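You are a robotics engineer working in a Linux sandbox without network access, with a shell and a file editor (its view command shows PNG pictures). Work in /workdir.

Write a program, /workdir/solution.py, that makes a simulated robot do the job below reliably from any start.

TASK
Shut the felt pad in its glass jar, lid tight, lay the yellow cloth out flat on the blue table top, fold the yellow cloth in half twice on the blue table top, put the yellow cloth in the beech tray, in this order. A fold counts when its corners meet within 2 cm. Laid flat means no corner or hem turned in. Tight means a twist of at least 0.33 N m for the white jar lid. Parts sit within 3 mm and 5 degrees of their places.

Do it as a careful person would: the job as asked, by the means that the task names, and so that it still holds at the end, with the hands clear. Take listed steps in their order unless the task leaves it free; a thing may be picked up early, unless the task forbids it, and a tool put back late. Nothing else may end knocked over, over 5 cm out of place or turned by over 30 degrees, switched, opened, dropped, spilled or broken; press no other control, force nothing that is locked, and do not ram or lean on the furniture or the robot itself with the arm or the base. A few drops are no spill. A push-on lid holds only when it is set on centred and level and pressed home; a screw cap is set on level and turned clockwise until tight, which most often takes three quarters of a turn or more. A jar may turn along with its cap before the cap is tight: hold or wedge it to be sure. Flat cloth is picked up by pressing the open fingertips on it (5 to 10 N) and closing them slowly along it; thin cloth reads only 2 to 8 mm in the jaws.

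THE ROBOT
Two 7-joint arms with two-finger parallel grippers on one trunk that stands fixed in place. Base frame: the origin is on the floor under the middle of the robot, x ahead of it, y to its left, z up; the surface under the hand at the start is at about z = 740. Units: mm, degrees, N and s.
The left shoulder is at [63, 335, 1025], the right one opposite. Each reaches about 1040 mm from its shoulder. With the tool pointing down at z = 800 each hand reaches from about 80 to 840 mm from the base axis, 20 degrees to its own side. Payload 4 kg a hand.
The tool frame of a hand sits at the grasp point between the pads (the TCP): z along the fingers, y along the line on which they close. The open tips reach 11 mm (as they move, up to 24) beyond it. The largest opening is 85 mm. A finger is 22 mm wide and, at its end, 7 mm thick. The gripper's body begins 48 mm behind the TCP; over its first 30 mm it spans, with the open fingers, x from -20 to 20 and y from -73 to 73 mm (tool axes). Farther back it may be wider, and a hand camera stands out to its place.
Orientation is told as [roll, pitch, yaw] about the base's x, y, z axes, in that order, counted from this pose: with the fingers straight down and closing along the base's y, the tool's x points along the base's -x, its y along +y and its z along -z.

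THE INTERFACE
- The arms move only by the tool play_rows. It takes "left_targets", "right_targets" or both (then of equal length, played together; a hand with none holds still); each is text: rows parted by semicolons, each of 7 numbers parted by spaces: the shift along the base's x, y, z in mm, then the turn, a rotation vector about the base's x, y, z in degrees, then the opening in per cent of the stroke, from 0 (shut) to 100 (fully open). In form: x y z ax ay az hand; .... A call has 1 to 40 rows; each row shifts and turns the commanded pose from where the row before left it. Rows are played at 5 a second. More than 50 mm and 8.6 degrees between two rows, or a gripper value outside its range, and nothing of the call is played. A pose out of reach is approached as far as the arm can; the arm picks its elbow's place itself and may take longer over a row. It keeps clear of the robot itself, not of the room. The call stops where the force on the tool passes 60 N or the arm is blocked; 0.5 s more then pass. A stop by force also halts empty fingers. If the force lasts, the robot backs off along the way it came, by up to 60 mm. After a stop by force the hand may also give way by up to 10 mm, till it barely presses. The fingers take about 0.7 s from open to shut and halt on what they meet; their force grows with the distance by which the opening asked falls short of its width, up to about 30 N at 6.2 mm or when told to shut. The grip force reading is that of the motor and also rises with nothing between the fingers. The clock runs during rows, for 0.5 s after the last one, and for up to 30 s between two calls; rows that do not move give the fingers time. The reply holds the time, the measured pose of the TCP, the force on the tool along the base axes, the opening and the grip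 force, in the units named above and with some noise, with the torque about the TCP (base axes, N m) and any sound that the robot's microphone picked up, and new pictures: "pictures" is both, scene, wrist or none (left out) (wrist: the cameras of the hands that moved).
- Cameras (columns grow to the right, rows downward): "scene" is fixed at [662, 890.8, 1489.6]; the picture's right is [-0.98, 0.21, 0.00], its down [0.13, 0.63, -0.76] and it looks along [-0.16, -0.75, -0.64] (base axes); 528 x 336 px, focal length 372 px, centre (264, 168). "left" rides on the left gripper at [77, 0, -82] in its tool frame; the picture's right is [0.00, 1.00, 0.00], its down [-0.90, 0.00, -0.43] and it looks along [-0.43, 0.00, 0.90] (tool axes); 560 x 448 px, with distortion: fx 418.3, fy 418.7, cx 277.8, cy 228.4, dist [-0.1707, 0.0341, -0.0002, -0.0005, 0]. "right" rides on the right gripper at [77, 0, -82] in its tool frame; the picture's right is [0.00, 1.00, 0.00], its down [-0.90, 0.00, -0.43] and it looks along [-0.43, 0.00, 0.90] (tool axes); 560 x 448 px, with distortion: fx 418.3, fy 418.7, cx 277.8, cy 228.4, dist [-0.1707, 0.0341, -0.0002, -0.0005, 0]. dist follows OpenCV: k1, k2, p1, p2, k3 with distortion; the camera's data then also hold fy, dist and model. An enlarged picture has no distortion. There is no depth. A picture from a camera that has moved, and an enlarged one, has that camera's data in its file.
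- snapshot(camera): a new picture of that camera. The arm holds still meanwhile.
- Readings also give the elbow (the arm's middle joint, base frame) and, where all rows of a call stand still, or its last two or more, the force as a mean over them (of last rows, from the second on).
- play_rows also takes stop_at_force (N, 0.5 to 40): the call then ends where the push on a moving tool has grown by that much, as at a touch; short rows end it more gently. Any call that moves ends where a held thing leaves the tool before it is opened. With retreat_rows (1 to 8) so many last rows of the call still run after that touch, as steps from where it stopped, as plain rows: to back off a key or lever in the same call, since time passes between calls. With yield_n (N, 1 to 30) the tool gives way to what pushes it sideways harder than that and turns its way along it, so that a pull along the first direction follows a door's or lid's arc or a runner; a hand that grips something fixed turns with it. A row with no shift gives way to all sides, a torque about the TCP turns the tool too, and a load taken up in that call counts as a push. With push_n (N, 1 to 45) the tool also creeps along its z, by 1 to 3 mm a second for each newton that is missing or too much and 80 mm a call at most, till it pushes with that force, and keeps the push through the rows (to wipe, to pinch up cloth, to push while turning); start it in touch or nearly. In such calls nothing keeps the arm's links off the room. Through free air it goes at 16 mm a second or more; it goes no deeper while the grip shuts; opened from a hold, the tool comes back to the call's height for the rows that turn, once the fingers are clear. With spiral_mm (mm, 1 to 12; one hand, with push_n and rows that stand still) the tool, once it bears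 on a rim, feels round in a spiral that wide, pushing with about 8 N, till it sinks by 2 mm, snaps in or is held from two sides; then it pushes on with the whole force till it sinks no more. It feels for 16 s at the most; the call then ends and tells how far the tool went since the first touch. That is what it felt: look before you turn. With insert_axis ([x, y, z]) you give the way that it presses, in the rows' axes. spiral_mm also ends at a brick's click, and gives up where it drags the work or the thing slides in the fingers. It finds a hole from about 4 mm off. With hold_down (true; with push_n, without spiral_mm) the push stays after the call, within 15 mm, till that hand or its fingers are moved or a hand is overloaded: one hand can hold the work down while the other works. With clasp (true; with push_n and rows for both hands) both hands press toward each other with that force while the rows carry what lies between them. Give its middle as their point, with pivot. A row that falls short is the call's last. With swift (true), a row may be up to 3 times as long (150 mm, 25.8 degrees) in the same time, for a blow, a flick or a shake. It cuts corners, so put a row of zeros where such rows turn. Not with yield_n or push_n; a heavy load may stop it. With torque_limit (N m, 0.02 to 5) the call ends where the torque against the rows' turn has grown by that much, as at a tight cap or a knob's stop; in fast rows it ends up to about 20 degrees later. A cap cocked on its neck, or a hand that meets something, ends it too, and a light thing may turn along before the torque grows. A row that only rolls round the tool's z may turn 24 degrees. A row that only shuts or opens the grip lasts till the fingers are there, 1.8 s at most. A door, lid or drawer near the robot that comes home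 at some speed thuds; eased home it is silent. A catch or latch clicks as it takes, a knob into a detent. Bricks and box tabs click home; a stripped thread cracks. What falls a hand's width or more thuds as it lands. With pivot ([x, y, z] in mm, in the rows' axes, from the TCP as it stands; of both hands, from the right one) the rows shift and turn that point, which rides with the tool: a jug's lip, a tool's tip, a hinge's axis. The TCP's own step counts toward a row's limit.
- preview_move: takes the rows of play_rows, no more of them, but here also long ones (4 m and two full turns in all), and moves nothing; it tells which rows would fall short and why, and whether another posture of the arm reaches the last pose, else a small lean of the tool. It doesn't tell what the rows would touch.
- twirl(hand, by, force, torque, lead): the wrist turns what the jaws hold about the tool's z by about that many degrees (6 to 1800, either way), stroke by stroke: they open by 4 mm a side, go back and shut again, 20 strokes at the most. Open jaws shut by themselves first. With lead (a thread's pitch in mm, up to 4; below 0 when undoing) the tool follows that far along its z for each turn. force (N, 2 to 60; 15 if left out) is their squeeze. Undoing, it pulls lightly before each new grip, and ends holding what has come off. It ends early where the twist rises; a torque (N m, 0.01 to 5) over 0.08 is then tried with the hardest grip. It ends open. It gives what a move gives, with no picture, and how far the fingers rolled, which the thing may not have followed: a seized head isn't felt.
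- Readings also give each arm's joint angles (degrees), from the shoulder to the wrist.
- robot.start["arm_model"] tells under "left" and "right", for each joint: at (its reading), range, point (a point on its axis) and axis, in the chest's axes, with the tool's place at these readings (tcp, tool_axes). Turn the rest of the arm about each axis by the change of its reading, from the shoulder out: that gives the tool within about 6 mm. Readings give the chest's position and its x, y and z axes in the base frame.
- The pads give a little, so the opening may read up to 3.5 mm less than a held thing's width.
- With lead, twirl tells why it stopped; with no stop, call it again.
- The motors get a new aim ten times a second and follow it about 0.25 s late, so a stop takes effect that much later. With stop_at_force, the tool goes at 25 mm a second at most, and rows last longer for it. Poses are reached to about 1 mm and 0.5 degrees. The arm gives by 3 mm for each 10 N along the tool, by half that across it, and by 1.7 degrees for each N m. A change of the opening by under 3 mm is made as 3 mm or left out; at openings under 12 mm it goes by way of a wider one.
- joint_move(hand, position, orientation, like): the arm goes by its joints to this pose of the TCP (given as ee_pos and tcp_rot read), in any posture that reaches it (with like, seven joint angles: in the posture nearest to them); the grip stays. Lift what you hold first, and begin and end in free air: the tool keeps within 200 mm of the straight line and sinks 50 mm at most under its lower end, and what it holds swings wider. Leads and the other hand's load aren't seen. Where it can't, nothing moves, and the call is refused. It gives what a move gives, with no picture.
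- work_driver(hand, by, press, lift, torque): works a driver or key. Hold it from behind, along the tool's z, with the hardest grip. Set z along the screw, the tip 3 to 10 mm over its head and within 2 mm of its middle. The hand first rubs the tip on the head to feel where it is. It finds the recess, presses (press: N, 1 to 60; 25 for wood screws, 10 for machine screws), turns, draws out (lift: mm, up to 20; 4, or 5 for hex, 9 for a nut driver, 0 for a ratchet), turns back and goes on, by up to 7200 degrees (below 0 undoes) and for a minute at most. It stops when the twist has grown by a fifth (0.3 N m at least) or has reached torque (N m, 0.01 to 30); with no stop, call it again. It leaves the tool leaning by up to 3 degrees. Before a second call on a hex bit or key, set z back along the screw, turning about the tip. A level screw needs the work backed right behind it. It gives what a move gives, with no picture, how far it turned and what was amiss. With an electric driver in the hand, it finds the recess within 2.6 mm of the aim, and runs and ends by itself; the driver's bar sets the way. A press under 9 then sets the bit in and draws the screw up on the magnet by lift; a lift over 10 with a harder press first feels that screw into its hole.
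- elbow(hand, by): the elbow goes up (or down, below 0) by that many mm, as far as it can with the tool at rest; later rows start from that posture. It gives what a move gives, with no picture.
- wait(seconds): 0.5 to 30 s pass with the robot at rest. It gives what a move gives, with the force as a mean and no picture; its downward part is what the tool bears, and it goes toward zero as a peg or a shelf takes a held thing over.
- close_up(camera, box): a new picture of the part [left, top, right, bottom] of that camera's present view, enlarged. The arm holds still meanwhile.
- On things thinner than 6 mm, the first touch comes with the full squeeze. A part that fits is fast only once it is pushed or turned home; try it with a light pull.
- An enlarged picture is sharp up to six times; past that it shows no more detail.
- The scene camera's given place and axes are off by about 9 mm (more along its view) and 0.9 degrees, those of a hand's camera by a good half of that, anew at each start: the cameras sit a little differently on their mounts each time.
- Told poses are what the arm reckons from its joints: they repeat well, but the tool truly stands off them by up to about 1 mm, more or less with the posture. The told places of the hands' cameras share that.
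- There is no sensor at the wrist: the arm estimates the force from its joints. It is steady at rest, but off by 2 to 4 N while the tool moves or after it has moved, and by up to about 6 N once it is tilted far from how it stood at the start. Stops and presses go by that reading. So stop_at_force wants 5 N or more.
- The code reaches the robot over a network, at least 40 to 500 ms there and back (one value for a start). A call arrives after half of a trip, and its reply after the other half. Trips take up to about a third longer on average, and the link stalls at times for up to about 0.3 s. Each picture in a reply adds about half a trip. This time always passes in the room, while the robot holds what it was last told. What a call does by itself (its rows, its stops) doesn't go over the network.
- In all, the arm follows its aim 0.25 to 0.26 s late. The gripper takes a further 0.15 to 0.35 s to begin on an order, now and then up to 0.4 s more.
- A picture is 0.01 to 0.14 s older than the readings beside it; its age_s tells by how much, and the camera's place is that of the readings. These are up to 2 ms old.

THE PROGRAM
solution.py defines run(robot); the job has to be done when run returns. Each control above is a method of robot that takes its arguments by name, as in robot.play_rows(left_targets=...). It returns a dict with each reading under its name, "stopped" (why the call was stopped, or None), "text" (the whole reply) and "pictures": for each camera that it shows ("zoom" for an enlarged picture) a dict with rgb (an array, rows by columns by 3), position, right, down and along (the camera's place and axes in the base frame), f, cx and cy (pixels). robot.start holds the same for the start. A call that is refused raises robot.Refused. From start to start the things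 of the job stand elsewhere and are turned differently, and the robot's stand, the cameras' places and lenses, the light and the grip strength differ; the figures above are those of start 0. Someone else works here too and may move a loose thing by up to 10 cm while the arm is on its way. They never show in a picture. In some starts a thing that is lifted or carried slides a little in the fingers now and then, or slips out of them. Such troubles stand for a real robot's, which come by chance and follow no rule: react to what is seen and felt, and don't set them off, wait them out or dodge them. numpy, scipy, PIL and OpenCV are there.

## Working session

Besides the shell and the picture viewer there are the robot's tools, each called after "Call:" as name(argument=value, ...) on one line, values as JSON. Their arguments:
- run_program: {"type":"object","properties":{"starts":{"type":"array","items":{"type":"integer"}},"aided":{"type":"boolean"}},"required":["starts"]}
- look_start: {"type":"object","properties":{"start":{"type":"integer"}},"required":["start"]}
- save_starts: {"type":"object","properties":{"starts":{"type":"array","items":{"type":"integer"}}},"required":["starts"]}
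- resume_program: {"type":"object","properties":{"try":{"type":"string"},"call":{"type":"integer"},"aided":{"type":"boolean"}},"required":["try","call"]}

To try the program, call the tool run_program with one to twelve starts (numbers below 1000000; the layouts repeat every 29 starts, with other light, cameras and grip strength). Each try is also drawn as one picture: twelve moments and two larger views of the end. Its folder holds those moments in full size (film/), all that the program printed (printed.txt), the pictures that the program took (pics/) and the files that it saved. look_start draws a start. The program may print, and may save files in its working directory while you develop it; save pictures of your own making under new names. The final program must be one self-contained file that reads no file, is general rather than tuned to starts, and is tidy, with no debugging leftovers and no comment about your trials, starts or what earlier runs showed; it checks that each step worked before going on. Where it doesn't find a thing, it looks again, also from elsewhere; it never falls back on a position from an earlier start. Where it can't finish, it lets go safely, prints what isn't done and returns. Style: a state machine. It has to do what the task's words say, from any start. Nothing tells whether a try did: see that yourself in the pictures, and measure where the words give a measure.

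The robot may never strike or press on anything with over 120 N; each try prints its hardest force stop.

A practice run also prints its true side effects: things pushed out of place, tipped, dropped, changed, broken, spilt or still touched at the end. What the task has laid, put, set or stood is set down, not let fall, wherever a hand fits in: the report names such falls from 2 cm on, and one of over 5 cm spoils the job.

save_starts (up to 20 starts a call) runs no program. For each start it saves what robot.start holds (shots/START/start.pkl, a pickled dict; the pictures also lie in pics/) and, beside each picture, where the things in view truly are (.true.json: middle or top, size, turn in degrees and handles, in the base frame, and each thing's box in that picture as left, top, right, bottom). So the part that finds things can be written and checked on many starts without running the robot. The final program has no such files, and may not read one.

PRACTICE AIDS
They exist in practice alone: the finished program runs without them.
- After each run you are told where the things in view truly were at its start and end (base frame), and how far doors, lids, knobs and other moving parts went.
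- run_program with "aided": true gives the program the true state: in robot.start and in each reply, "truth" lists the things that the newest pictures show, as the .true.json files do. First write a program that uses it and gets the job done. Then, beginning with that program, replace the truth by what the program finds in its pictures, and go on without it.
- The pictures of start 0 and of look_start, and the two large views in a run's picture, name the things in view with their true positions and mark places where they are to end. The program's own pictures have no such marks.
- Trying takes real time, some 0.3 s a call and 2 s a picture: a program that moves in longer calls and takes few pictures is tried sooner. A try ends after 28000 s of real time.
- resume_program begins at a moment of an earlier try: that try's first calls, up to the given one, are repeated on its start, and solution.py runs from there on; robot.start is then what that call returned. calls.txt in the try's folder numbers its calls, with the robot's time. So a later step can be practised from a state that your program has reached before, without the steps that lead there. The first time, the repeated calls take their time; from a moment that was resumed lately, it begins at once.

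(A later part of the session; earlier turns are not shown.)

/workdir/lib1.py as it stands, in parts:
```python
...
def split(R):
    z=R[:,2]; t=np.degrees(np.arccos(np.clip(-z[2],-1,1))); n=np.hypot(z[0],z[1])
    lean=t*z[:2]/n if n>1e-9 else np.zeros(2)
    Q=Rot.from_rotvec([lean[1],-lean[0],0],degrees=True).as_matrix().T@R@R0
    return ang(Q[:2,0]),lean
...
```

```bash
cd /workdir && awk '/STATE second_fold/,/STATE stow/' runs/068_start122/log.txt | grep -v "snapshot\|Nones" | cut -c1-250 | sed -n 3,40p; echo; grep -v "snapshot\|Nones" runs/069_start122/log.txt | sed -n 2,30p | cut -c1-250
```

```text
  LOOK share 0.504 whole True flat False sides [350. 188. 357. 188.] miss 4 TRUE open 0.5 top 750.0 q [[496, -189, 741], [496, 169, 741], [494, 171, 744], [493, -178, 741]] sides [358, 4, 349, 11] diag 360,347
[219] 601.4s 13r retire<rehearse  |r [ 415.1 -501.7 1059.6] h-25 l[0 0] F[-0.2  1.4 -0.4] Mz0.09 gap 85.3/0
  PLAN fold True span 160->0.0 cost 95 turn -0 way 0 edge [-174 -119] l[-127 -146] cl0 tilt40 r[-127   13] cl0 tilt0
[222] 609.5s 33r travel<set_on  |l [504.2  -8.8 832.3] h180 l[40  0] F[1.9 1.8 2.2] Mz0.03 gap 50.4/0 |r [670.   -9.3 830.5] h180 l[0 0] F[0.4 0.1 0.3] Mz-0.07 gap 50.0/0
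[223] 610.8s 2r set_on<pinch  |l [505.   -8.7 775.8] h180 l[40  0] F[2.  2.4 2.1] Mz-0.08 gap 50.4/0 |r [670.1  -8.2 773.4] h180 l[0 0] F[1.2 0.6 1.3] Mz-0.22 gap 50.0/0
[224] 612.7s 6r pinch<lay_down  |l [509.4  -8.2 771.1] h180 l[40  0] F[0.9 2.1 2.5] Mz-0.1 gap 78.4/0
[225] 615.9s 9r press<gather {'push_n': 17.5} |l [510.   -9.4 757.8] h180 l[40  0] F[-1.4  3.4 17.5] Mz-0.25 gap 80.4/5 |r [670.7  -7.1 762.3] h180 l[0 0] F[-3.2 -1.5 18.5] Mz-0.02 gap 51.7/4
[226] 618.7s 8r gather<pinch {'push_n': 18.5} |l [506.2 -10.6 766.2] h-180 l[41  0] F[ 1.7  2.  19.7] Mz-0.15 gap 16.0/7 |r [673.3  -6.7 765.9] h-180 l[0 0] F[ 0.8  0.2 17.9] Mz-0.03 gap 12.7/3
   now half l 16.0/7 r 12.7/3 open 0.44 top 777.0 q [[491, -158, 741], [485, 133, 741], [483, 133, 743], [488, -147, 741]] sides [291, 2, 280, 11] diag 291,280
[228] 625.9s 6r clamp<pinch  |r [673.2  -8.1 765.7] h180 l[0 0] F[ 2.5 -0.3 12.5] Mz0.02 gap 6.0/5
[229] 628.4s 4r squeeze<clamp  |r [672.5  -8.1 765.9] h-180 l[0 0] F[ 2.5  0.1 10.3] Mz-0.25 gap 3.2/21
   now shut l 16.0/5 r 3.2/21 open 0.44 top 777.0 q [[491, -158, 741], [485, 133, 741], [482, 133, 743], [489, -147, 741]] sides [291, 3, 280, 11] diag 291,280
[232] 630.5s 2r pinch<lay_down  |r [670.3  -7.9 771.1] h-180 l[0 0] F[0.8 0.5 0.4] Mz-0.12 gap 3.2/20
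[233] 632.5s 6r pinch<lay_down  |l [509.7  -8.2 761.4] h180 l[40  0] F[0.5 2.5 2.1] Mz-0.06 gap 78.4/0
[234] 635.1s 9r press<gather {'push_n': 17.1} |l [510.8  -9.  759.3] h180 l[41  0] F[-1.9  3.2 17.5] Mz0.01 gap 80.8/6
[235] 637.7s 8r gather<pinch {'push_n': 18.1} |l [505.9 -13.9 767.8] h180 l[41 -1] F[ 1.7 -1.5 19.2] Mz-0.17 gap 15.3/5
   now half l 15.3/5 r 3.2/21 open 0.43 top 775.0 q [[484, -152, 741], [477, 124, 741], [476, 129, 742], [482, -141, 741]] sides [276, 5, 270, 11] diag 281,265
[237] 639.7s 4r pinch<lay_down  |r [668.9  -8.  802.8] h-180 l[0 0] F[-1.2  0.9 -0.9] Mz-0.22 gap 3.2/21
[238] 641.7s 4r clamp<pinch {'push_n': 18.1} |l [506.5 -11.2 767.7] h-180 l[41  0] F[ 2.4  1.  18.5] Mz-0.17 gap 8.0/20
   now shut l 8.0/20 r 3.2/20 open 0.42 top 795.0 q [[486, -149, 741], [480, 124, 741], [479, 129, 742], [484, -138, 741]] sides [273, 5, 267, 11] diag 278,262
[241] 644.8s 5r follow<lay_down  |l [467.7   8.  933.8] h179 l[36  0] F[8.5 1.4 4.2] Mz-0.28 gap 4.8/13 |r [629.4  -0.5 982.6] h180 l[ 0 12] F[-7.2  0.6 -2.6] Mz-0.07 gap 3.2/21
[242] 646.8s 6r follow<lay_down  |l [451.3 217.  942.2] h180 l[36 -1] F[8.6 1.2 4.3] Mz-0.05 gap 4.8/13 |r [611.  207.3 983.9] h180 l[12 24] F[-7.   0.8 -1.6] Mz-0.07 gap 3.2/21
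[243] 648.4s wait lay_down<fold {'seconds': 0.8}
   now hung l 4.8/14 r 3.2/21 open 0.06 top 977.0 q [[460, 220, 771], [468, 219, 773], [464, 233, 778], [462, 216, 789]] sides [8, 15, 20, 18] diag 15,17
[246] 652.5s 11r follow<lay_down  |l [452.2  67.3 861.3] h180 l[36  0] F[9.6 2.5 4.6] Mz-0.28 gap 4.8/13 |r [616.8  66.4 905.2] h180 l[0 1] F[-8.1  2.2 -2.2] Mz-0.19 gap 3.2/20
[247] 655.0s 7r follow<lay_down  |l [452.3 -69.6 790.8] h180 l[36 47] F[10.5  0.6  3.8] Mz-0.17 gap 4.8/14 |r [ 615.6 -112.3  792.8] h180 l[ 0 48] F[-6.6  2.1  2. ] Mz0.13 gap 3.2/21
[248] 656.5s 3r follow<lay_down  |l [452.  -83.5 771.4] h180 l[36 36] F[11.   0.   4.3] Mz-0.15 gap 5.2/14 |r [ 615.4 -132.2  767.4] h180 l[ 0 48] F[-7.3  3.   3.4] Mz0.28 gap 3.2/21
   now landed l 5.2/14 r 3.2/21 open 0.25 top 779.0 q [[459, 75, 743], [467, 77, 744], [462, 72, 747], [455, 60, 742]] sides [8, 7, 14, 15] diag 5,20
[250] 660.1s 12r slip_off<lay_down  |l [423.  -96.6 850.2] h180 l[36 36] F[1.  2.9 2.1] Mz-0.23 gap 23.7/0 |r [ 620.8 -159.9  852.1] h179 l[ 2 48] F[ 2.1 -1.1  0.9] Mz0.11 gap 23.9/0
STATE stow n=250 t=660.1 real=1289

  LOOK share 0.503 whole True flat False sides [350. 188. 357. 189.] miss 6 TRUE open 0.5 top 750.0 q [[496, -189, 741], [496, 169, 741], [494, 171, 744], [493, -178, 741]] sides [358, 4, 349, 11] diag 360,347
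PRINT strip                              [52, -159, 1] [-306, -161, 1] [-308, -163, 4] [41, -162, 1] max 360 top 750.0 open 0.5
[7] 602.1s 13r retire<rehearse  |r [ 414.9 -501.7 1059.6] h-25 l[0 0] F[ 0.2 -0.1  0.5] Mz-0.16 gap 85.3/0
  PLAN fold True span 160->0.0 cost 95 turn -0 way 0 edge [-174 -119] l[-127 -146] cl0 tilt40 r[-127   13] cl0 tilt0
[10] 610.1s 33r travel<set_on  |l [505.4  -6.3 832.5] h-180 l[40  0] F[2.5 1.1 1.8] Mz0.02 gap 50.4/0 |r [670.1  -8.7 830.1] h180 l[0 0] F[0.3 0.5 0.9] Mz-0.24 gap 50.0/0
[11] 611.3s 2r set_on<pinch  |l [504.6  -8.8 775.8] h180 l[40  0] F[2.3 2.1 1.9] Mz-0.07 gap 50.4/0 |r [669.4  -8.4 773.3] h180 l[0 0] F[ 0.5 -0.5  1.4] Mz0.03 gap 50.0/0
[12] 613.3s 6r pinch<lay_down  |l [509.   -8.2 770.6] h179 l[40  0] F[1.3 3.2 1.6] Mz-0.17 gap 78.4/0
[13] 616.4s 9r press<gather {'push_n': 16.6} |l [510.   -9.  757.7] h180 l[40  0] F[-0.9  3.4 17. ] Mz-0.17 gap 80.8/5 |r [670.2  -7.7 762.1] h-180 l[0 0] F[-3.  -0.5 16.9] Mz0.02 gap 51.9/4
[14] 619.5s 8r gather<pinch {'push_n': 17.6} |l [505.8 -11.2 766.4] h180 l[41 -1] F[ 3.   2.5 20.7] Mz-0.28 gap 16.0/9 |r [672.4  -6.9 765.9] h180 l[1 1] F[ 1.2  1.6 16.5] Mz-0.02 gap 12.0/1
[15] 626.3s 6r clamp<pinch  |r [672.1  -7.2 766. ] h180 l[1 0] F[ 1.6  1.3 10.8] Mz-0.07 gap 6.0/8
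[16] 628.7s 4r squeeze<clamp  |r [671.7  -8.  765.9] h180 l[0 0] F[2.7 1.3 8. ] Mz-0.06 gap 3.2/21
[17] 629.9s 2r pinch<lay_down  |r [669.5  -8.6 772.8] h180 l[0 0] F[ 0.8 -0.9 -0.1] Mz-0.16 gap 3.2/21
[18] 632.0s 6r pinch<lay_down  |l [508.9  -7.8 760.9] h179 l[40  0] F[1.3 2.4 2.2] Mz-0.09 gap 78.0/0
[19] 634.6s 9r press<gather {'push_n': 17.2} |l [510.4  -9.1 758.6] h180 l[41  0] F[-0.3  3.3 17.2] Mz-0.02 gap 80.8/5
[20] 637.1s 8r gather<pinch {'push_n': 18.2} |l [505.8 -12.3 767. ] h180 l[41 -1] F[ 2.6  0.  20.2] Mz-0.08 gap 17.2/10
[21] 638.9s 4r pinch<lay_down  |r [668.5  -8.9 804.8] h180 l[0 0] F[-0.6 -0.5  0. ] Mz-0.2 gap 3.2/21
[22] 641.1s 4r clamp<pinch {'push_n': 18.2} |l [505.7 -11.3 766.7] h180 l[41 -1] F[ 2.9  0.2 18.4] Mz-0.02 gap 5.2/14
[23] 642.9s 5r squeeze<clamp {'push_n': 18.2} |l [505.6 -11.1 766.7] h180 l[41 -1] F[ 2.5  0.5 18.3] Mz-0.06 gap 4.8/21
[24] 645.1s 5r follow<lay_down  |l [467.    7.7 932.2] h180 l[35  1] F[7.3 0.9 3.3] Mz-0.06 gap 4.3/21 |r [629.8  -0.2 983.2] h-180 l[ 0 12] F[-5.  -0.2 -1.4] Mz-0.1 gap 3.2/20
[25] 647.0s 6r follow<lay_down  |l [450.7 216.7 941.6] h179 l[36 -1] F[8.1 1.6 2.5] Mz-0.03 gap 4.3/21 |r [611.7 206.8 983.3] h179 l[12 24] F[-4.5  0.5 -1.5] Mz0.07 gap 3.2/21
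[26] 648.6s wait lay_down<fold {'seconds': 0.8}
[27] 652.0s 11r follow<lay_down  |l [452.2  67.5 861.6] h180 l[36  0] F[7.5 1.7 2.8] Mz-0.03 gap 4.3/21 |r [617.2  66.4 905.3] h180 l[0 0] F[-5.9  0.3 -1.2] Mz0.1 gap 3.2/21
[28] 654.4s 7r follow<lay_down  |l [453.  -68.6 790.4] h179 l[36 47] F[8.5 0.8 2.7] Mz-0.09 gap 4.8/21 |r [ 615.4 -111.2  792.2] h179 l[ 0 48] F[-3.9  1.9  3.1] Mz0.28 gap 3.2/21
[29] 655.7s 3r follow<lay_down  |l [452.2 -83.3 770.6] h-180 l[36 36] F[ 9.9 -0.1  3.4] Mz-0.05 gap 4.8/21 |r [ 614.2 -133.   766.8] h180 l[ 0 48] F[-6.1  2.3  3.6] Mz0.25 gap 3.2/21
[30] 659.0s 12r slip_off<lay_down  |l [423.6 -96.5 851.6] h180 l[36 36] F[1.6 2.1 2.6] Mz0.03 gap 23.7/0 |r [ 620.1 -160.6  850.8] h179 l[ 1 48] F[ 1.9 -0.5  1.8] Mz0.12 gap 24.4/0
[32] 666.6s 32r travel<look {'pictures': 'wrist'} |l [ 415.5  499.5 1060.6] h25 l[0 0] F[ 0.3  0.1 -1. ] Mz-0.02 gap 85.3/0 |r [ 434.8 -109.9 1245.4] h31 l[24 14] F[-0.4 -0.2 -0.7] Mz-0.21 gap 84.8/0
  LOOK share 0.253 whole True flat False sides [189. 178. 185. 181.] miss 1 TRUE open 0.26 top 760.0 q [[458, 76, 744], [459, 77, 745], [458, 75, 747], [457, 69, 742]] sides [1, 3, 7, 7] diag 3,8
PRINT look                               [-213, -198, 4] [-214, -197, 5] [-212, -198, 7] [-206, -199, 2] max 9 top 760.0 open 0.26
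[37] 672.7s 16r travel<set_on  |l [485.4  47.2 841.9] h-34 l[0 0] F[-0.9  1.1  0.7] Mz-0.04 gap 0.0/15 |r [ 415.  -503.3 1058.9] h-25 l[0 0] F[-0.1 -0.1  0.4] Mz-0.1 gap 0.0/17
```

```bash
cd /workdir && ls runs/068_start122/my_* runs/068_start135/my_* runs/068_start119/my_* runs/068_start127/my_*; python - <<'E'
import cv2,glob,numpy as np
T=[]
for s in (119,122,135,127):
    F=sorted(glob.glob(f'/workdir/runs/068_start{s}/my_*'))[-2:]
    for f in F:
        im=cv2.imread(f); im=cv2.resize(im,None,fx=0.42,fy=0.42,interpolation=cv2.INTER_AREA) if 0 else im
        cv2.putText(im,f.split('start')[1],(5,20),0,0.7,(255,255,255),2); T.append(cv2.resize(im,None,fx=0.8,fy=0.8,interpolation=cv2.INTER_AREA))
cv2.imwrite('/workdir/out/m.png',np.vstack([np.hstack(T[:4]),np.hstack(T[4:])]))
E
```

```text
runs/068_start119/my_475_shut_f2.png
runs/068_start119/my_484_shut_f2.png
runs/068_start119/my_489_hung_f2.png
runs/068_start122/my_231_shut_f2.png
runs/068_start122/my_240_shut_f2.png
runs/068_start122/my_245_hung_f2.png
runs/068_start127/my_380_shut_f2.png
runs/068_start127/my_394_shut_f2.png
runs/068_start127/my_399_hung_f2.png
runs/068_start135/my_399_shut_f2.png
runs/068_start135/my_408_shut_f2.png
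runs/068_start135/my_413_hung_f2.png
```

View /workdir/out/m.png

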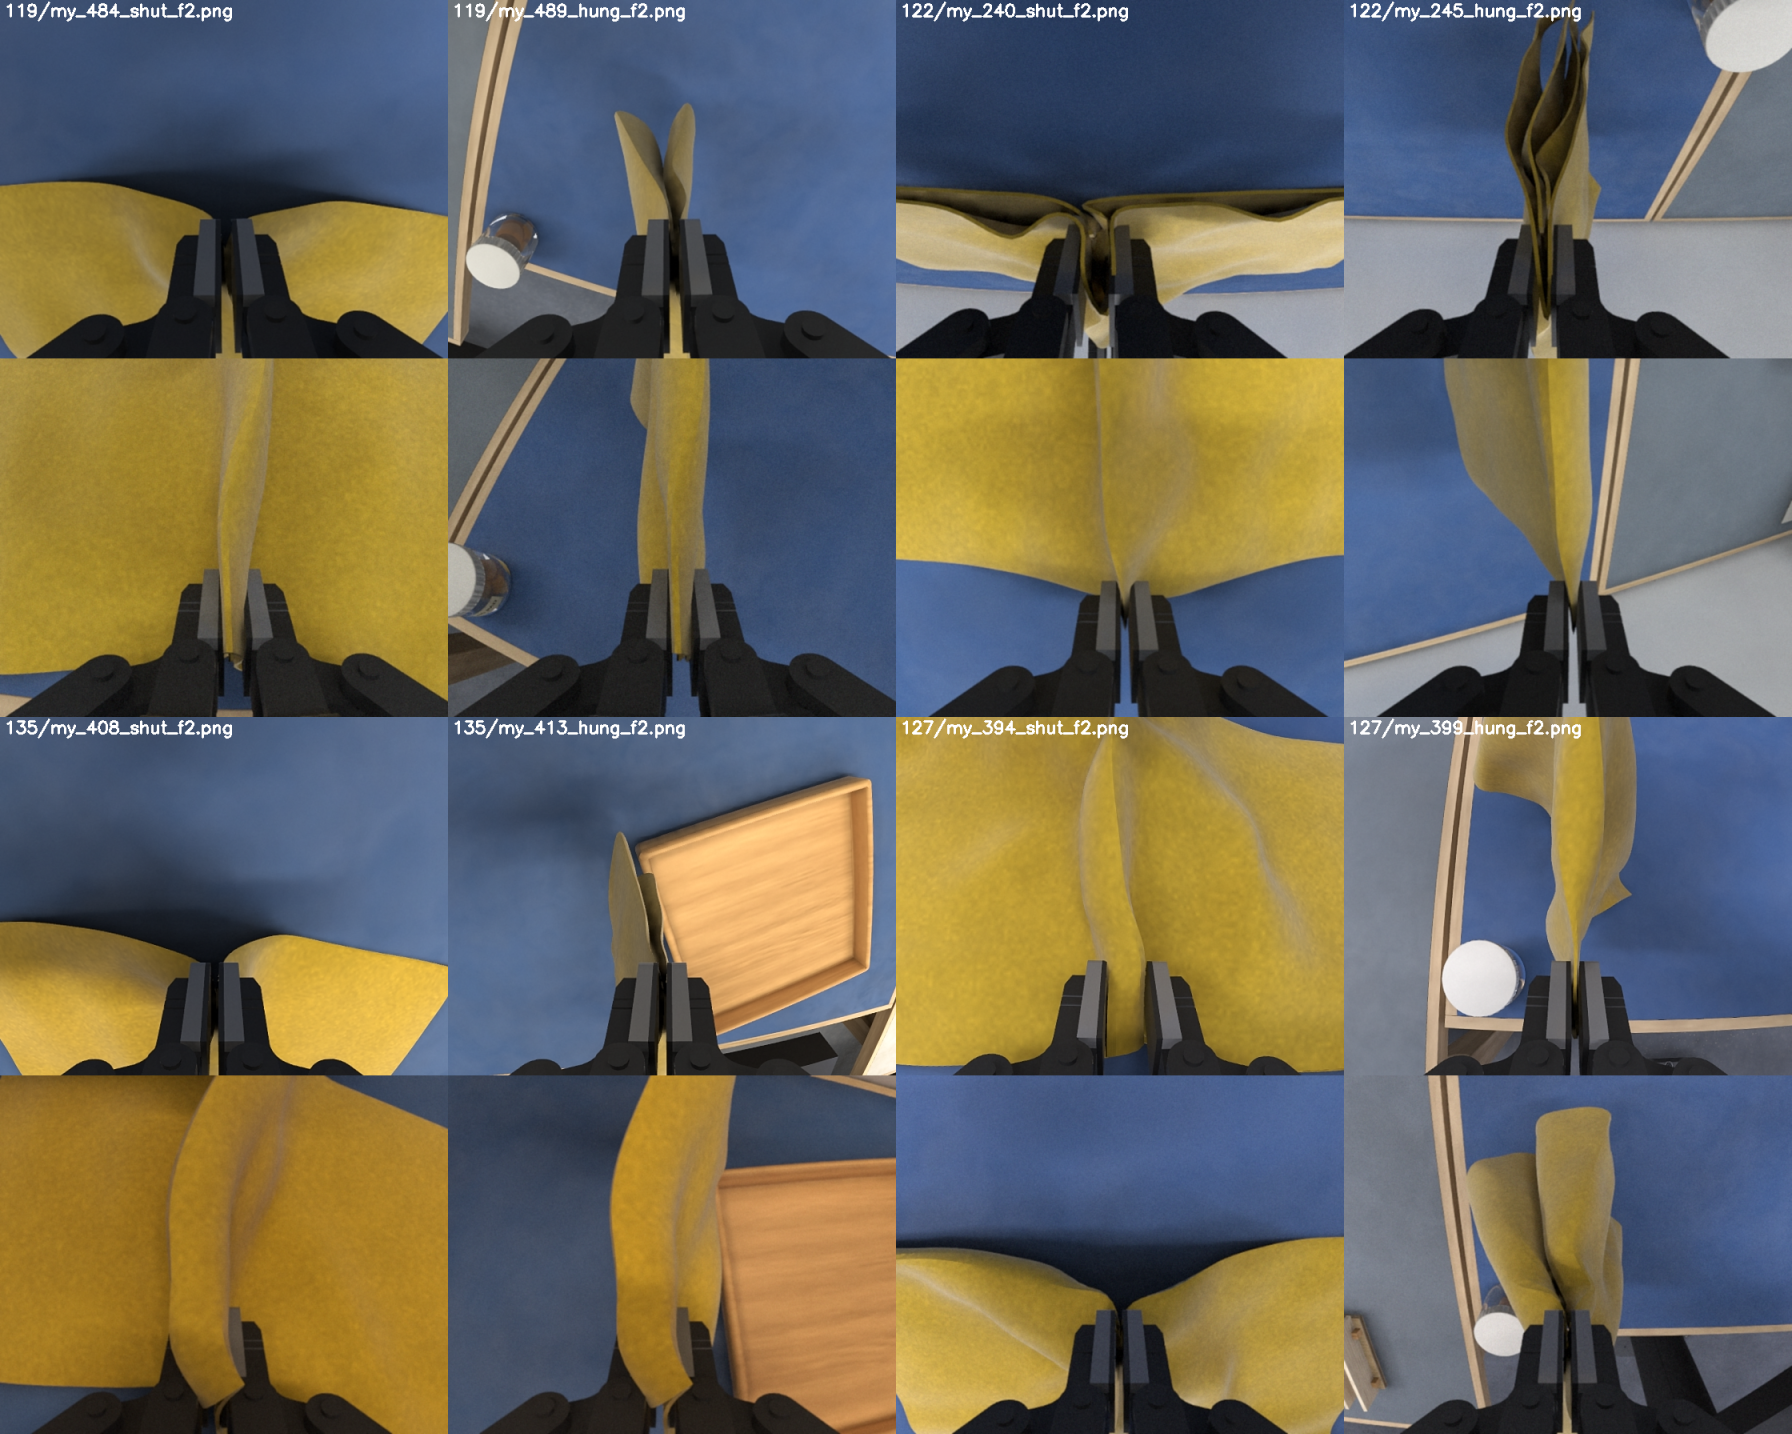

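```bash
cd /workdir && for s in 140 132 120 127; do echo == $s; grep -v "Nones" runs/068_start$s/log.txt | grep -B1 -A19 "PLAN fold True span 3" | awk '/STATE second/{getline; getline; print; exit} {print}' | cut -c1-235 | grep -v "retire\|PREVIEW\|wait\|set_on<pinch"; done
```

```text
== 140
  PLAN fold True span 353->0.0 cost 160 turn 92 way 90 edge [-175 -209] l[-124  138] cl-2 tilt8 r[-134 -214] cl-2 tilt24
[224] 578.1s 34r travel<set_on  |l [642.3 624.7 831.1] h-136 l[6 6] F[-0.2 -1.1 -0.7] Mz0.02 gap 50.0/0 |r [381.3 379.4 834.9] h43 l[18 16] F[-0.1 -0.4 -1. ] Mz-0.18 gap 50.4/0
[226] 582.7s 9r press<gather {'push_n': 8.0} |l [643.9 626.1 763.4] h-136 l[6 6] F[ 0.  -1.4  7.6] Mz-0.04 gap 50.4/2 |r [382.9 379.9 763.3] h44 l[17 17] F[-1.7 -3.7  7.9] Mz-0.14 gap 50.8/2
[227] 585.8s 8r gather<pinch {'push_n': 9.0} |l [645.  626.1 766.6] h-136 l[6 6] F[1.8 1.9 8.5] Mz-0.16 gap 13.1/1 |r [384.  378.6 766.2] h44 l[18 17] F[ 0.4 -3.7  7.8] Mz-0.01 gap 12.8/2
[228] 592.6s 6r clamp<pinch  |l [643.5 625.7 769.5] h-136 l[6 6] F[-1.2  0.5  5.9] Mz-0.23 gap 2.3/37 |r [383.5 378.5 766.8] h44 l[17 17] F[ 2.1 -0.9  3.5] Mz0.24 gap 5.9/8
[229] 595.2s 4r squeeze<clamp  |r [383.  378.1 767. ] h44 l[17 17] F[2.7 1.  2. ] Mz0.02 gap 2.3/36
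[230] 600.2s 17r follow<lay_down  |l [376.2 545.1 981.2] h-45 l[0 0] F[ 3.   0.7 -1. ] Mz0.08 gap 2.0/37 |r [614.3 286.2 976.7] h135 l[26 25] F[-0.4 -0.5 -2.4] Mz0.19 gap 2.3/37
[231] 602.4s 6r follow<lay_down  |l [192.4 509.4 984.1] h-45 l[0 0] F[ 1.8 -0.9 -1.6] Mz-0.08 gap 2.0/37 |r [440.3 256.3 984. ] h135 l[9 8] F[ 0.2 -0.1 -0.6] Mz0.08 gap 2.3/37
[233] 608.6s 15r follow<lay_down  |l [330.4 645.9 789.8] h-45 l[-34 -34] F[ 1.3  0.3 -1.7] Mz-0.04 gap 2.0/37 |r [556.5 373.5 792.3] h135 l[25 25] F[-0.9 -0.4 -2.3] Mz0.04 gap 2.3/37
[234] 610.0s 3r follow<lay_down  |l [340.3 656.9 769.6] h-45 l[-25 -26] F[ 1.2  0.7 -1.7] Mz-0.02 gap 2.0/36 |r [574.7 383.8 771.6] h135 l[17 34] F[-1.4 -1.4 -0.5] Mz-0.03 gap 2.3/38
[235] 613.4s 12r slip_off<lay_down  |l [351.1 669.1 857.6] h-45 l[-26 -26] F[-0.2 -0.2 -3. ] Mz-0.02 gap 23.6/0 |r [568.9 367.  858.3] h135 l[17 34] F[-0.7  0.1 -1.5] Mz-0.15 gap 23.6/0
  LOOK share 0.500 whole True flat False sides [376. 183. 378. 162.] miss 32 TRUE open 0.5 top 764.0 q [[506, 287, 742], [523, 285, 741], [227, 520, 745], [240, 548, 744]] sides [17, 377, 30, 372] diag 363,386
== 132
  PLAN fold True span 352->0.0 cost 185 turn 92 way 90 edge [-148 -209] l[-126  187] cl-2 tilt24 r[-141 -164] cl-2 tilt40
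[429] 1069.3s 36r travel<set_on  |l [635.2 703.7 833.4] h-137 l[17 16] F[-1.1  2.4  1.1] Mz-0.03 gap 50.4/0 |r [370.7 458.7 834.4] h43 l[29 27] F[-0.1  1.1  4.4] Mz0.18 gap 50.4/0
[431] 1073.2s 9r press<gather {'push_n': 8.0} |l [634.3 703.  766.1] h-137 l[17 16] F[-1.2  0.7  4.8] Mz-0.07 gap 50.4/0 |r [372.2 459.  763.5] h43 l[29 27] F[0.8 0.6 6.5] Mz0.57 gap 50.4/0
[432] 1074.8s 4r press<gather {'push_n': 8.0} |l [634.5 703.1 764.2] h-137 l[18 16] F[-1.9  0.3  7.8] Mz0.02 gap 50.4/0 |r [372.3 459.4 763.3] h43 l[29 28] F[ 0.7 -0.7  8.7] Mz0.6 gap 50.4/0
[433] 1078.6s 8r gather<pinch {'push_n': 9.0} |l [634.8 701.6 767.4] h-137 l[18 16] F[-0.6 -0.3  9.4] Mz0.04 gap 12.0/1 |r [372.  458.9 765.5] h43 l[30 28] F[1.6 0.6 9.1] Mz0.23 gap 12.0/2
[434] 1085.4s 6r clamp<pinch  |l [633.  702.2 767.3] h-137 l[18 16] F[-1.7  0.2  3.5] Mz-0.04 gap 2.1/42 |r [371.2 458.6 766.4] h43 l[30 28] F[0.8 2.  5.5] Mz0.18 gap 2.9/17
[435] 1091.3s 21r follow<lay_down  |l [360.2 568.5 984.3] h-44 l[0 0] F[0.3 0.4 0.6] Mz-0.14 gap 2.1/42 |r [599.8 310.6 979. ] h136 l[25 25] F[0.5 0.2 2.2] Mz0.36 gap 2.5/16
[436] 1093.4s 6r follow<lay_down  |l [175.6 533.7 986. ] h-44 l[0 0] F[0.7 1.7 4.4] Mz0.02 gap 2.1/42 |r [426.8 278.5 986.9] h136 l[ 0 17] F[-0.2  0.2  0.6] Mz-0.11 gap 2.5/16
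[438] 1099.6s 15r follow<lay_down  |l [311.6 671.6 789.7] h-44 l[-33 -34] F[1.3 0.5 2.7] Mz-0.13 gap 2.1/42 |r [539.7 402.  794.5] h135 l[25 26] F[0.5 0.8 1.5] Mz0.15 gap 2.5/16
[439] 1101.1s 3r follow<lay_down  |l [322.9 682.7 770.2] h-45 l[-26 -26] F[0.6 0.6 2. ] Mz0.06 gap 2.1/42 |r [558.1 411.6 770.5] h135 l[17 34] F[-0.3  0.8  2.3] Mz0.12 gap 2.5/16
[440] 1104.3s 12r slip_off<lay_down  |l [334.5 694.2 857.2] h-45 l[-25 -26] F[ 0.8 -0.6  2.5] Mz-0.28 gap 23.9/0 |r [554.2 394.4 857.9] h135 l[17 34] F[1.3 0.1 1.7] Mz0.02 gap 23.9/0
  LOOK share 0.519 whole True flat False sides [379. 178. 376. 187.] miss 36 TRUE open 0.52 top 766.0 q [[474, 299, 741], [502, 317, 741], [218, 553, 741], [208, 561, 744]] sides [33, 369, 13, 373] diag 360,382
== 120
  PLAN fold True span 333->0.0 cost 130 turn -89 way 90 edge [-120 -205] l[-164 -170] cl-1 tilt8 r[-156  162] cl-1 tilt0
[310] 750.5s 35r travel<set_on  |l [ 498.7 -261.8  831.8] h-47 l[ 6 -6] F[-1.8  0.7  1. ] Mz0.15 gap 50.4/0 |r [ 720.8 -495.2  833. ] h133 l[0 0] F[0.5 0.6 0.6] Mz-0.05 gap 50.0/0
[312] 754.1s 9r press<gather {'push_n': 8.0} |l [ 497.6 -262.1  762.7] h-47 l[ 6 -6] F[-2.8  1.6  7.7] Mz0.16 gap 50.4/1 |r [ 722.6 -497.5  762.3] h133 l[0 0] F[0.5 2.9 8.1] Mz0.17 gap 50.4/1
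[313] 758.1s 8r gather<pinch {'push_n': 9.0} |l [ 499.  -262.6  765.8] h-47 l[ 6 -6] F[-2.   0.8  9.6] Mz0.25 gap 13.6/1 |r [ 723.6 -497.3  766. ] h134 l[0 0] F[1.2 3.4 9.3] Mz-0.11 gap 13.2/1
[314] 765.2s 6r clamp<pinch  |l [ 498.5 -261.7  766.7] h-47 l[ 6 -6] F[-1.5 -0.8  5. ] Mz0.27 gap 2.8/8 |r [ 722.7 -497.1  765.7] h134 l[0 0] F[1.9 3.  3.9] Mz-0.05 gap 2.4/39
[315] 767.4s 4r squeeze<clamp  |l [ 497.2 -261.3  766.7] h-47 l[ 5 -6] F[-0.4 -1.2  3.3] Mz0.24 gap 2.4/39
[316] 771.2s 16r follow<lay_down  |l [ 644.7 -194.7  989.7] h-135 l[ 17 -17] F[-1.9 -0.3  0.8] Mz0.16 gap 2.4/39 |r [ 422.8 -429.5  992.3] h45 l[0 0] F[2.3 2.9 0.1] Mz-0.1 gap 2.4/39
[317] 773.0s 5r follow<lay_down  |l [ 517.4 -120.7  996. ] h-135 l[0 0] F[-0.3  1.   0.6] Mz0.23 gap 2.4/39 |r [ 290.4 -345.8  994.6] h45 l[0 0] F[ 1.1  0.8 -1.5] Mz0.21 gap 2.4/39
[319] 777.6s 13r follow<lay_down  |l [ 640.7 -242.   796.2] h-135 l[ 17 -17] F[-1.8  0.9  0.7] Mz0.07 gap 2.4/39 |r [ 429.9 -486.2  793.1] h45 l[-26  25] F[ 0.6  1.7 -1.9] Mz0.06 gap 2.4/39
[320] 778.9s 3r follow<lay_down  |l [ 655.3 -257.3  770.3] h-135 l[ 17 -17] F[-0.8  1.6  2.3] Mz-0.03 gap 2.4/39 |r [ 444.5 -501.5  768.4] h45 l[-26  25] F[ 1.3  2.6 -1.4] Mz0.26 gap 2.4/38
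[321] 782.0s 12r slip_off<lay_down  |l [ 650.6 -251.8  859.7] h-135 l[ 17 -17] F[-0.9  1.3  1.5] Mz0.08 gap 24.0/0 |r [ 455.8 -512.   857.8] h45 l[-25  25] F[ 0.7  1.  -1.8] Mz0.06 gap 24.4/0
  LOOK share 0.500 whole True flat False sides [357. 181. 357. 186.] miss 17 TRUE open 0.51 top 759.0 q [[582, -141, 743], [316, -371, 743], [316, -370, 741], [596, -148, 743]] sides [351, 2, 357, 15] diag 351,357
== 127
  PLAN fold True span 354->0.0 cost 121 turn -88 way 90 edge [-141 -211] l[-103 -199] cl178 tilt16 r[-88 153] cl178 tilt0
[343] 793.9s 34r travel<set_on  |l [ 366.9 -350.2  833.5] h-47 l[ 11 -12] F[ 1.1 -1.8  0. ] Mz0.06 gap 50.1/0 |r [ 603.6 -607.   832.1] h133 l[0 0] F[ 0.2 -0.8  1. ] Mz0.05 gap 50.1/0
[345] 798.0s 9r press<gather {'push_n': 8.0} |l [ 368.1 -350.3  764.4] h-47 l[ 11 -12] F[-1.2 -0.6  8.2] Mz0.1 gap 51.3/2 |r [ 604.6 -605.7  762.4] h133 l[0 0] F[-2.9 -1.4  7.8] Mz0.22 gap 50.4/1
[346] 801.4s 8r gather<pinch {'push_n': 9.0} |l [ 370.3 -349.9  767.7] h-47 l[ 11 -12] F[ 1.6 -2.8  8.5] Mz0.09 gap 12.3/1 |r [ 605.2 -605.9  765.8] h133 l[0 0] F[-1.  -0.2  9.1] Mz0.11 gap 12.3/1
[347] 807.9s 6r clamp<pinch  |l [ 367.9 -349.5  767.3] h-47 l[ 11 -12] F[ 1.6 -0.4  4.9] Mz0.03 gap 2.7/10 |r [ 604.2 -605.6  765.8] h132 l[0 0] F[-0.4  0.1  3.5] Mz0.12 gap 2.4/21
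[348] 809.6s 4r squeeze<clamp  |l [ 367.5 -349.2  767.4] h-47 l[ 11 -12] F[ 1.4 -2.2  4.7] Mz0.09 gap 2.4/20
[349] 814.3s 17r follow<lay_down  |l [ 632.4 -200.5  981.7] h-135 l[ 17 -17] F[-1.5 -1.4 -2.3] Mz0.01 gap 2.4/21 |r [ 398.5 -450.5  984. ] h45 l[0 0] F[ 0.  -2.8  1.1] Mz0.12 gap 2.4/20
[350] 816.2s 5r follow<lay_down  |l [ 469.6 -160.6  983.4] h-135 l[0 0] F[ 0.5 -0.8  0.3] Mz0.04 gap 2.4/21 |r [ 228.3 -403.9  985.1] h45 l[0 0] F[-1.3 -1.8 -0.9] Mz0.21 gap 2.4/21
[352] 821.3s 15r follow<lay_down  |l [ 587.2 -276.5  796.1] h-135 l[ 17 -17] F[ 0.  -2.3 -1.5] Mz-0.02 gap 2.4/21 |r [ 363.7 -538.9  789.4] h45 l[-34  34] F[ 1.4 -0.3 -0.9] Mz-0.03 gap 2.4/21
[353] 822.5s 3r follow<lay_down  |l [ 599.7 -290.9  770.3] h-134 l[ 17 -17] F[-0.2 -2.  -0.2] Mz0.08 gap 2.4/20 |r [ 378.5 -552.9  767.2] h45 l[-34  34] F[-1.2  0.   0.9] Mz-0.06 gap 2.4/21
[354] 825.9s 12r slip_off<lay_down  |l [ 595.4 -285.4  862.1] h-135 l[ 17 -17] F[ 0.3 -2.3  0.2] Mz0.0 gap 24.3/0 |r [ 381.7 -554.3  823. ] h46 l[-37  37] F[ 1.  -2.2  0.5] Mz-0.26 gap 24.3/0
      ! the right forearm leant on something, up to 59 N | hardest press of base, trunk or arm so far: 54 N | stops so far: 1 | stopped in row 12 (right hand): the arm was blocked (forearm on something outside); the commanded pose is n
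      ! the right forearm leant on something, up to 33 N | hardest press of base, trunk or arm so far: 54 N | stops so far: 2 | stopped in row 2 (right hand): the arm was blocked; the commanded pose is now the measured one
```

```bash
cd /workdir && K=s C=3 python tools/zz.py 068_start120 068_start127 068_start132 068_start140 062_start98 && python - <<'E'
import cv2
im=cv2.imread('/workdir/out/m.png'); cv2.imwrite('/workdir/out/m.png',cv2.resize(im,None,fx=0.75,fy=0.75,interpolation=cv2.INTER_AREA))
E
```

```text
(no output)
```

View /workdir/out/m.png

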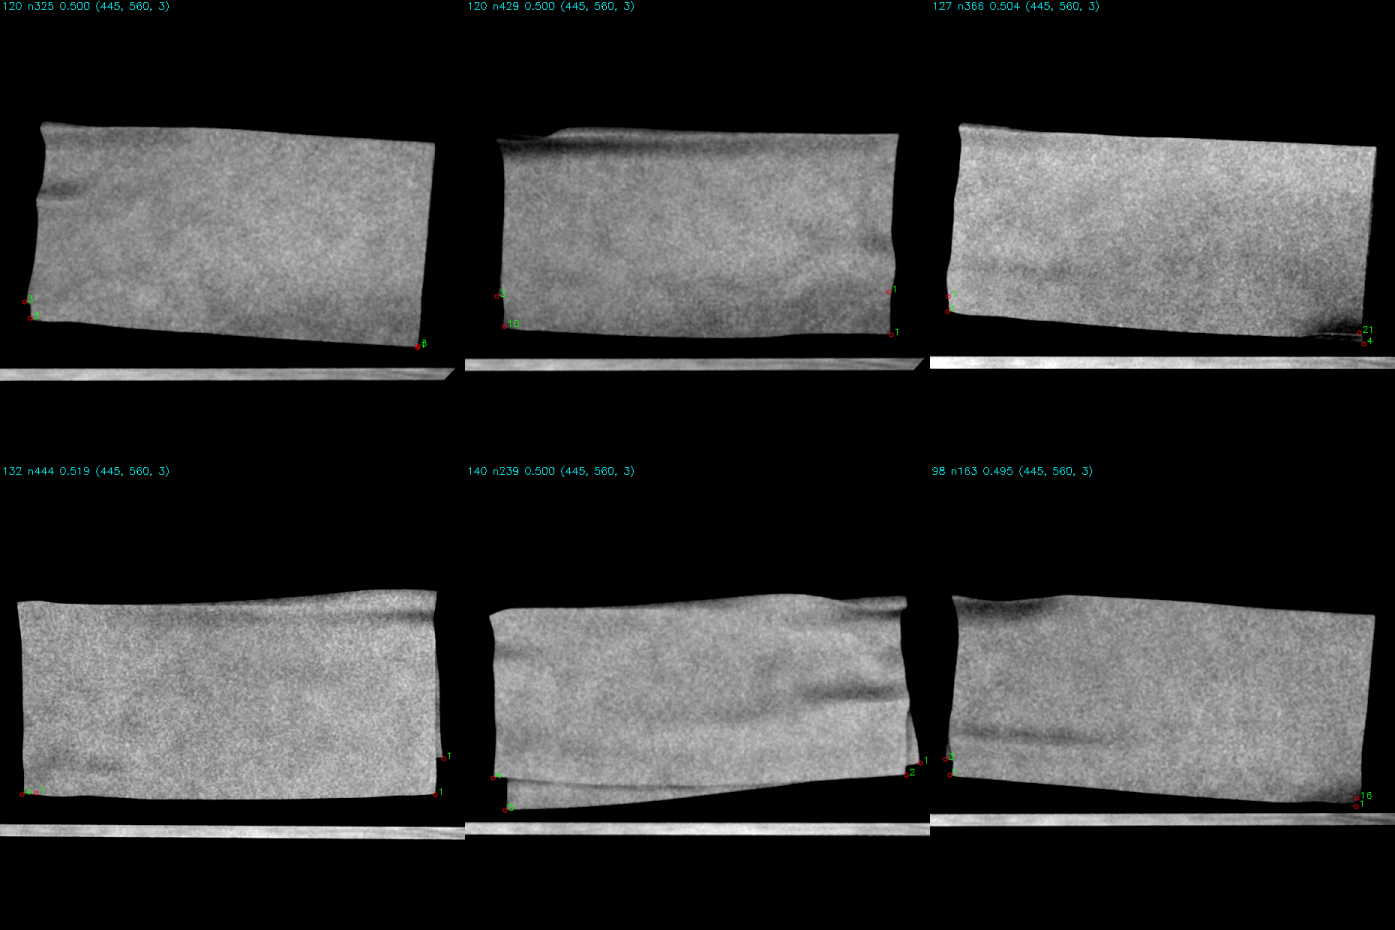

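```bash
cd /workdir && K=s C=3 python tools/zz.py 070 && python - <<'E'
import cv2
im=cv2.imread('/workdir/out/m.png'); cv2.imwrite('/workdir/out/m.png',cv2.resize(im,None,fx=0.6,fy=0.6,interpolation=cv2.INTER_AREA))
E
grep -B4 "PRINT crease drag\|PRINT crease lat" runs/070_start122/log.txt | grep -v Nones | cut -c1-200; grep -A12 "PRINT middle out" runs/070_start122/log.txt | grep "rub<" | tail -3 | cut -c1-200
```

```text
   rub z 1.7 free 0.4 F [-0.4  1.   4.1] -> [-1.5  0.4  5. ]
[82] 709.8s 3r rub<e2  |r [715.5  -3.2 809.5] h29 l[1 1] F[ 0.4  0.  -0.3] Mz-0.29 gap 0.0/17
      ! right hand out of reach, approached as far as the arm can: row 3 (row 3: joint 4 at its end (1 is at the shoulder); short by 24.0 mm and 0.0 degrees)
PRINT crease drag [-0. 70.]              [36, -122, 1] [-312, -117, 1] [-315, -119, 3] [25, -125, 1] max 351 top 752.0 open 0.5
--
[93] 727.6s 11r rub<e2  |l [710.3 198.9 767. ] h-16 l[0 0] F[ 0.3 -0.7  3.9] Mz0.05 gap 0.0/17
   rub z 2.9 free -0.4 F [-1.8  1.4  4.4] -> [ 0.3 -0.7  3.9]
[94] 729.1s 3r rub<e2  |l [709.  199.7 833.3] h-16 l[0 0] F[-0.6  1.8 -1.3] Mz-0.03 gap 0.0/17
PRINT crease lat [-50.   0.]             [6, -93, 1] [-350, -117, 1] [-353, -119, 3] [-5, -97, 1] max 360 top 749.0 open 0.52
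[80] 705.5s 9r rub<e2 {'push_n': np.float64(4.4)} |r [672.6  -1.2 765.7] h29 l[0 0] F[-0.4  1.   4.1] Mz-0.25 gap 0.0/17
[81] 708.1s 14r rub<e2  |r [717.   -2.2 765.7] h29 l[0 0] F[-1.5  0.4  5. ] Mz-0.09 gap 0.0/17
[82] 709.8s 3r rub<e2  |r [715.5  -3.2 809.5] h29 l[1 1] F[ 0.4  0.  -0.3] Mz-0.29 gap 0.0/17
```

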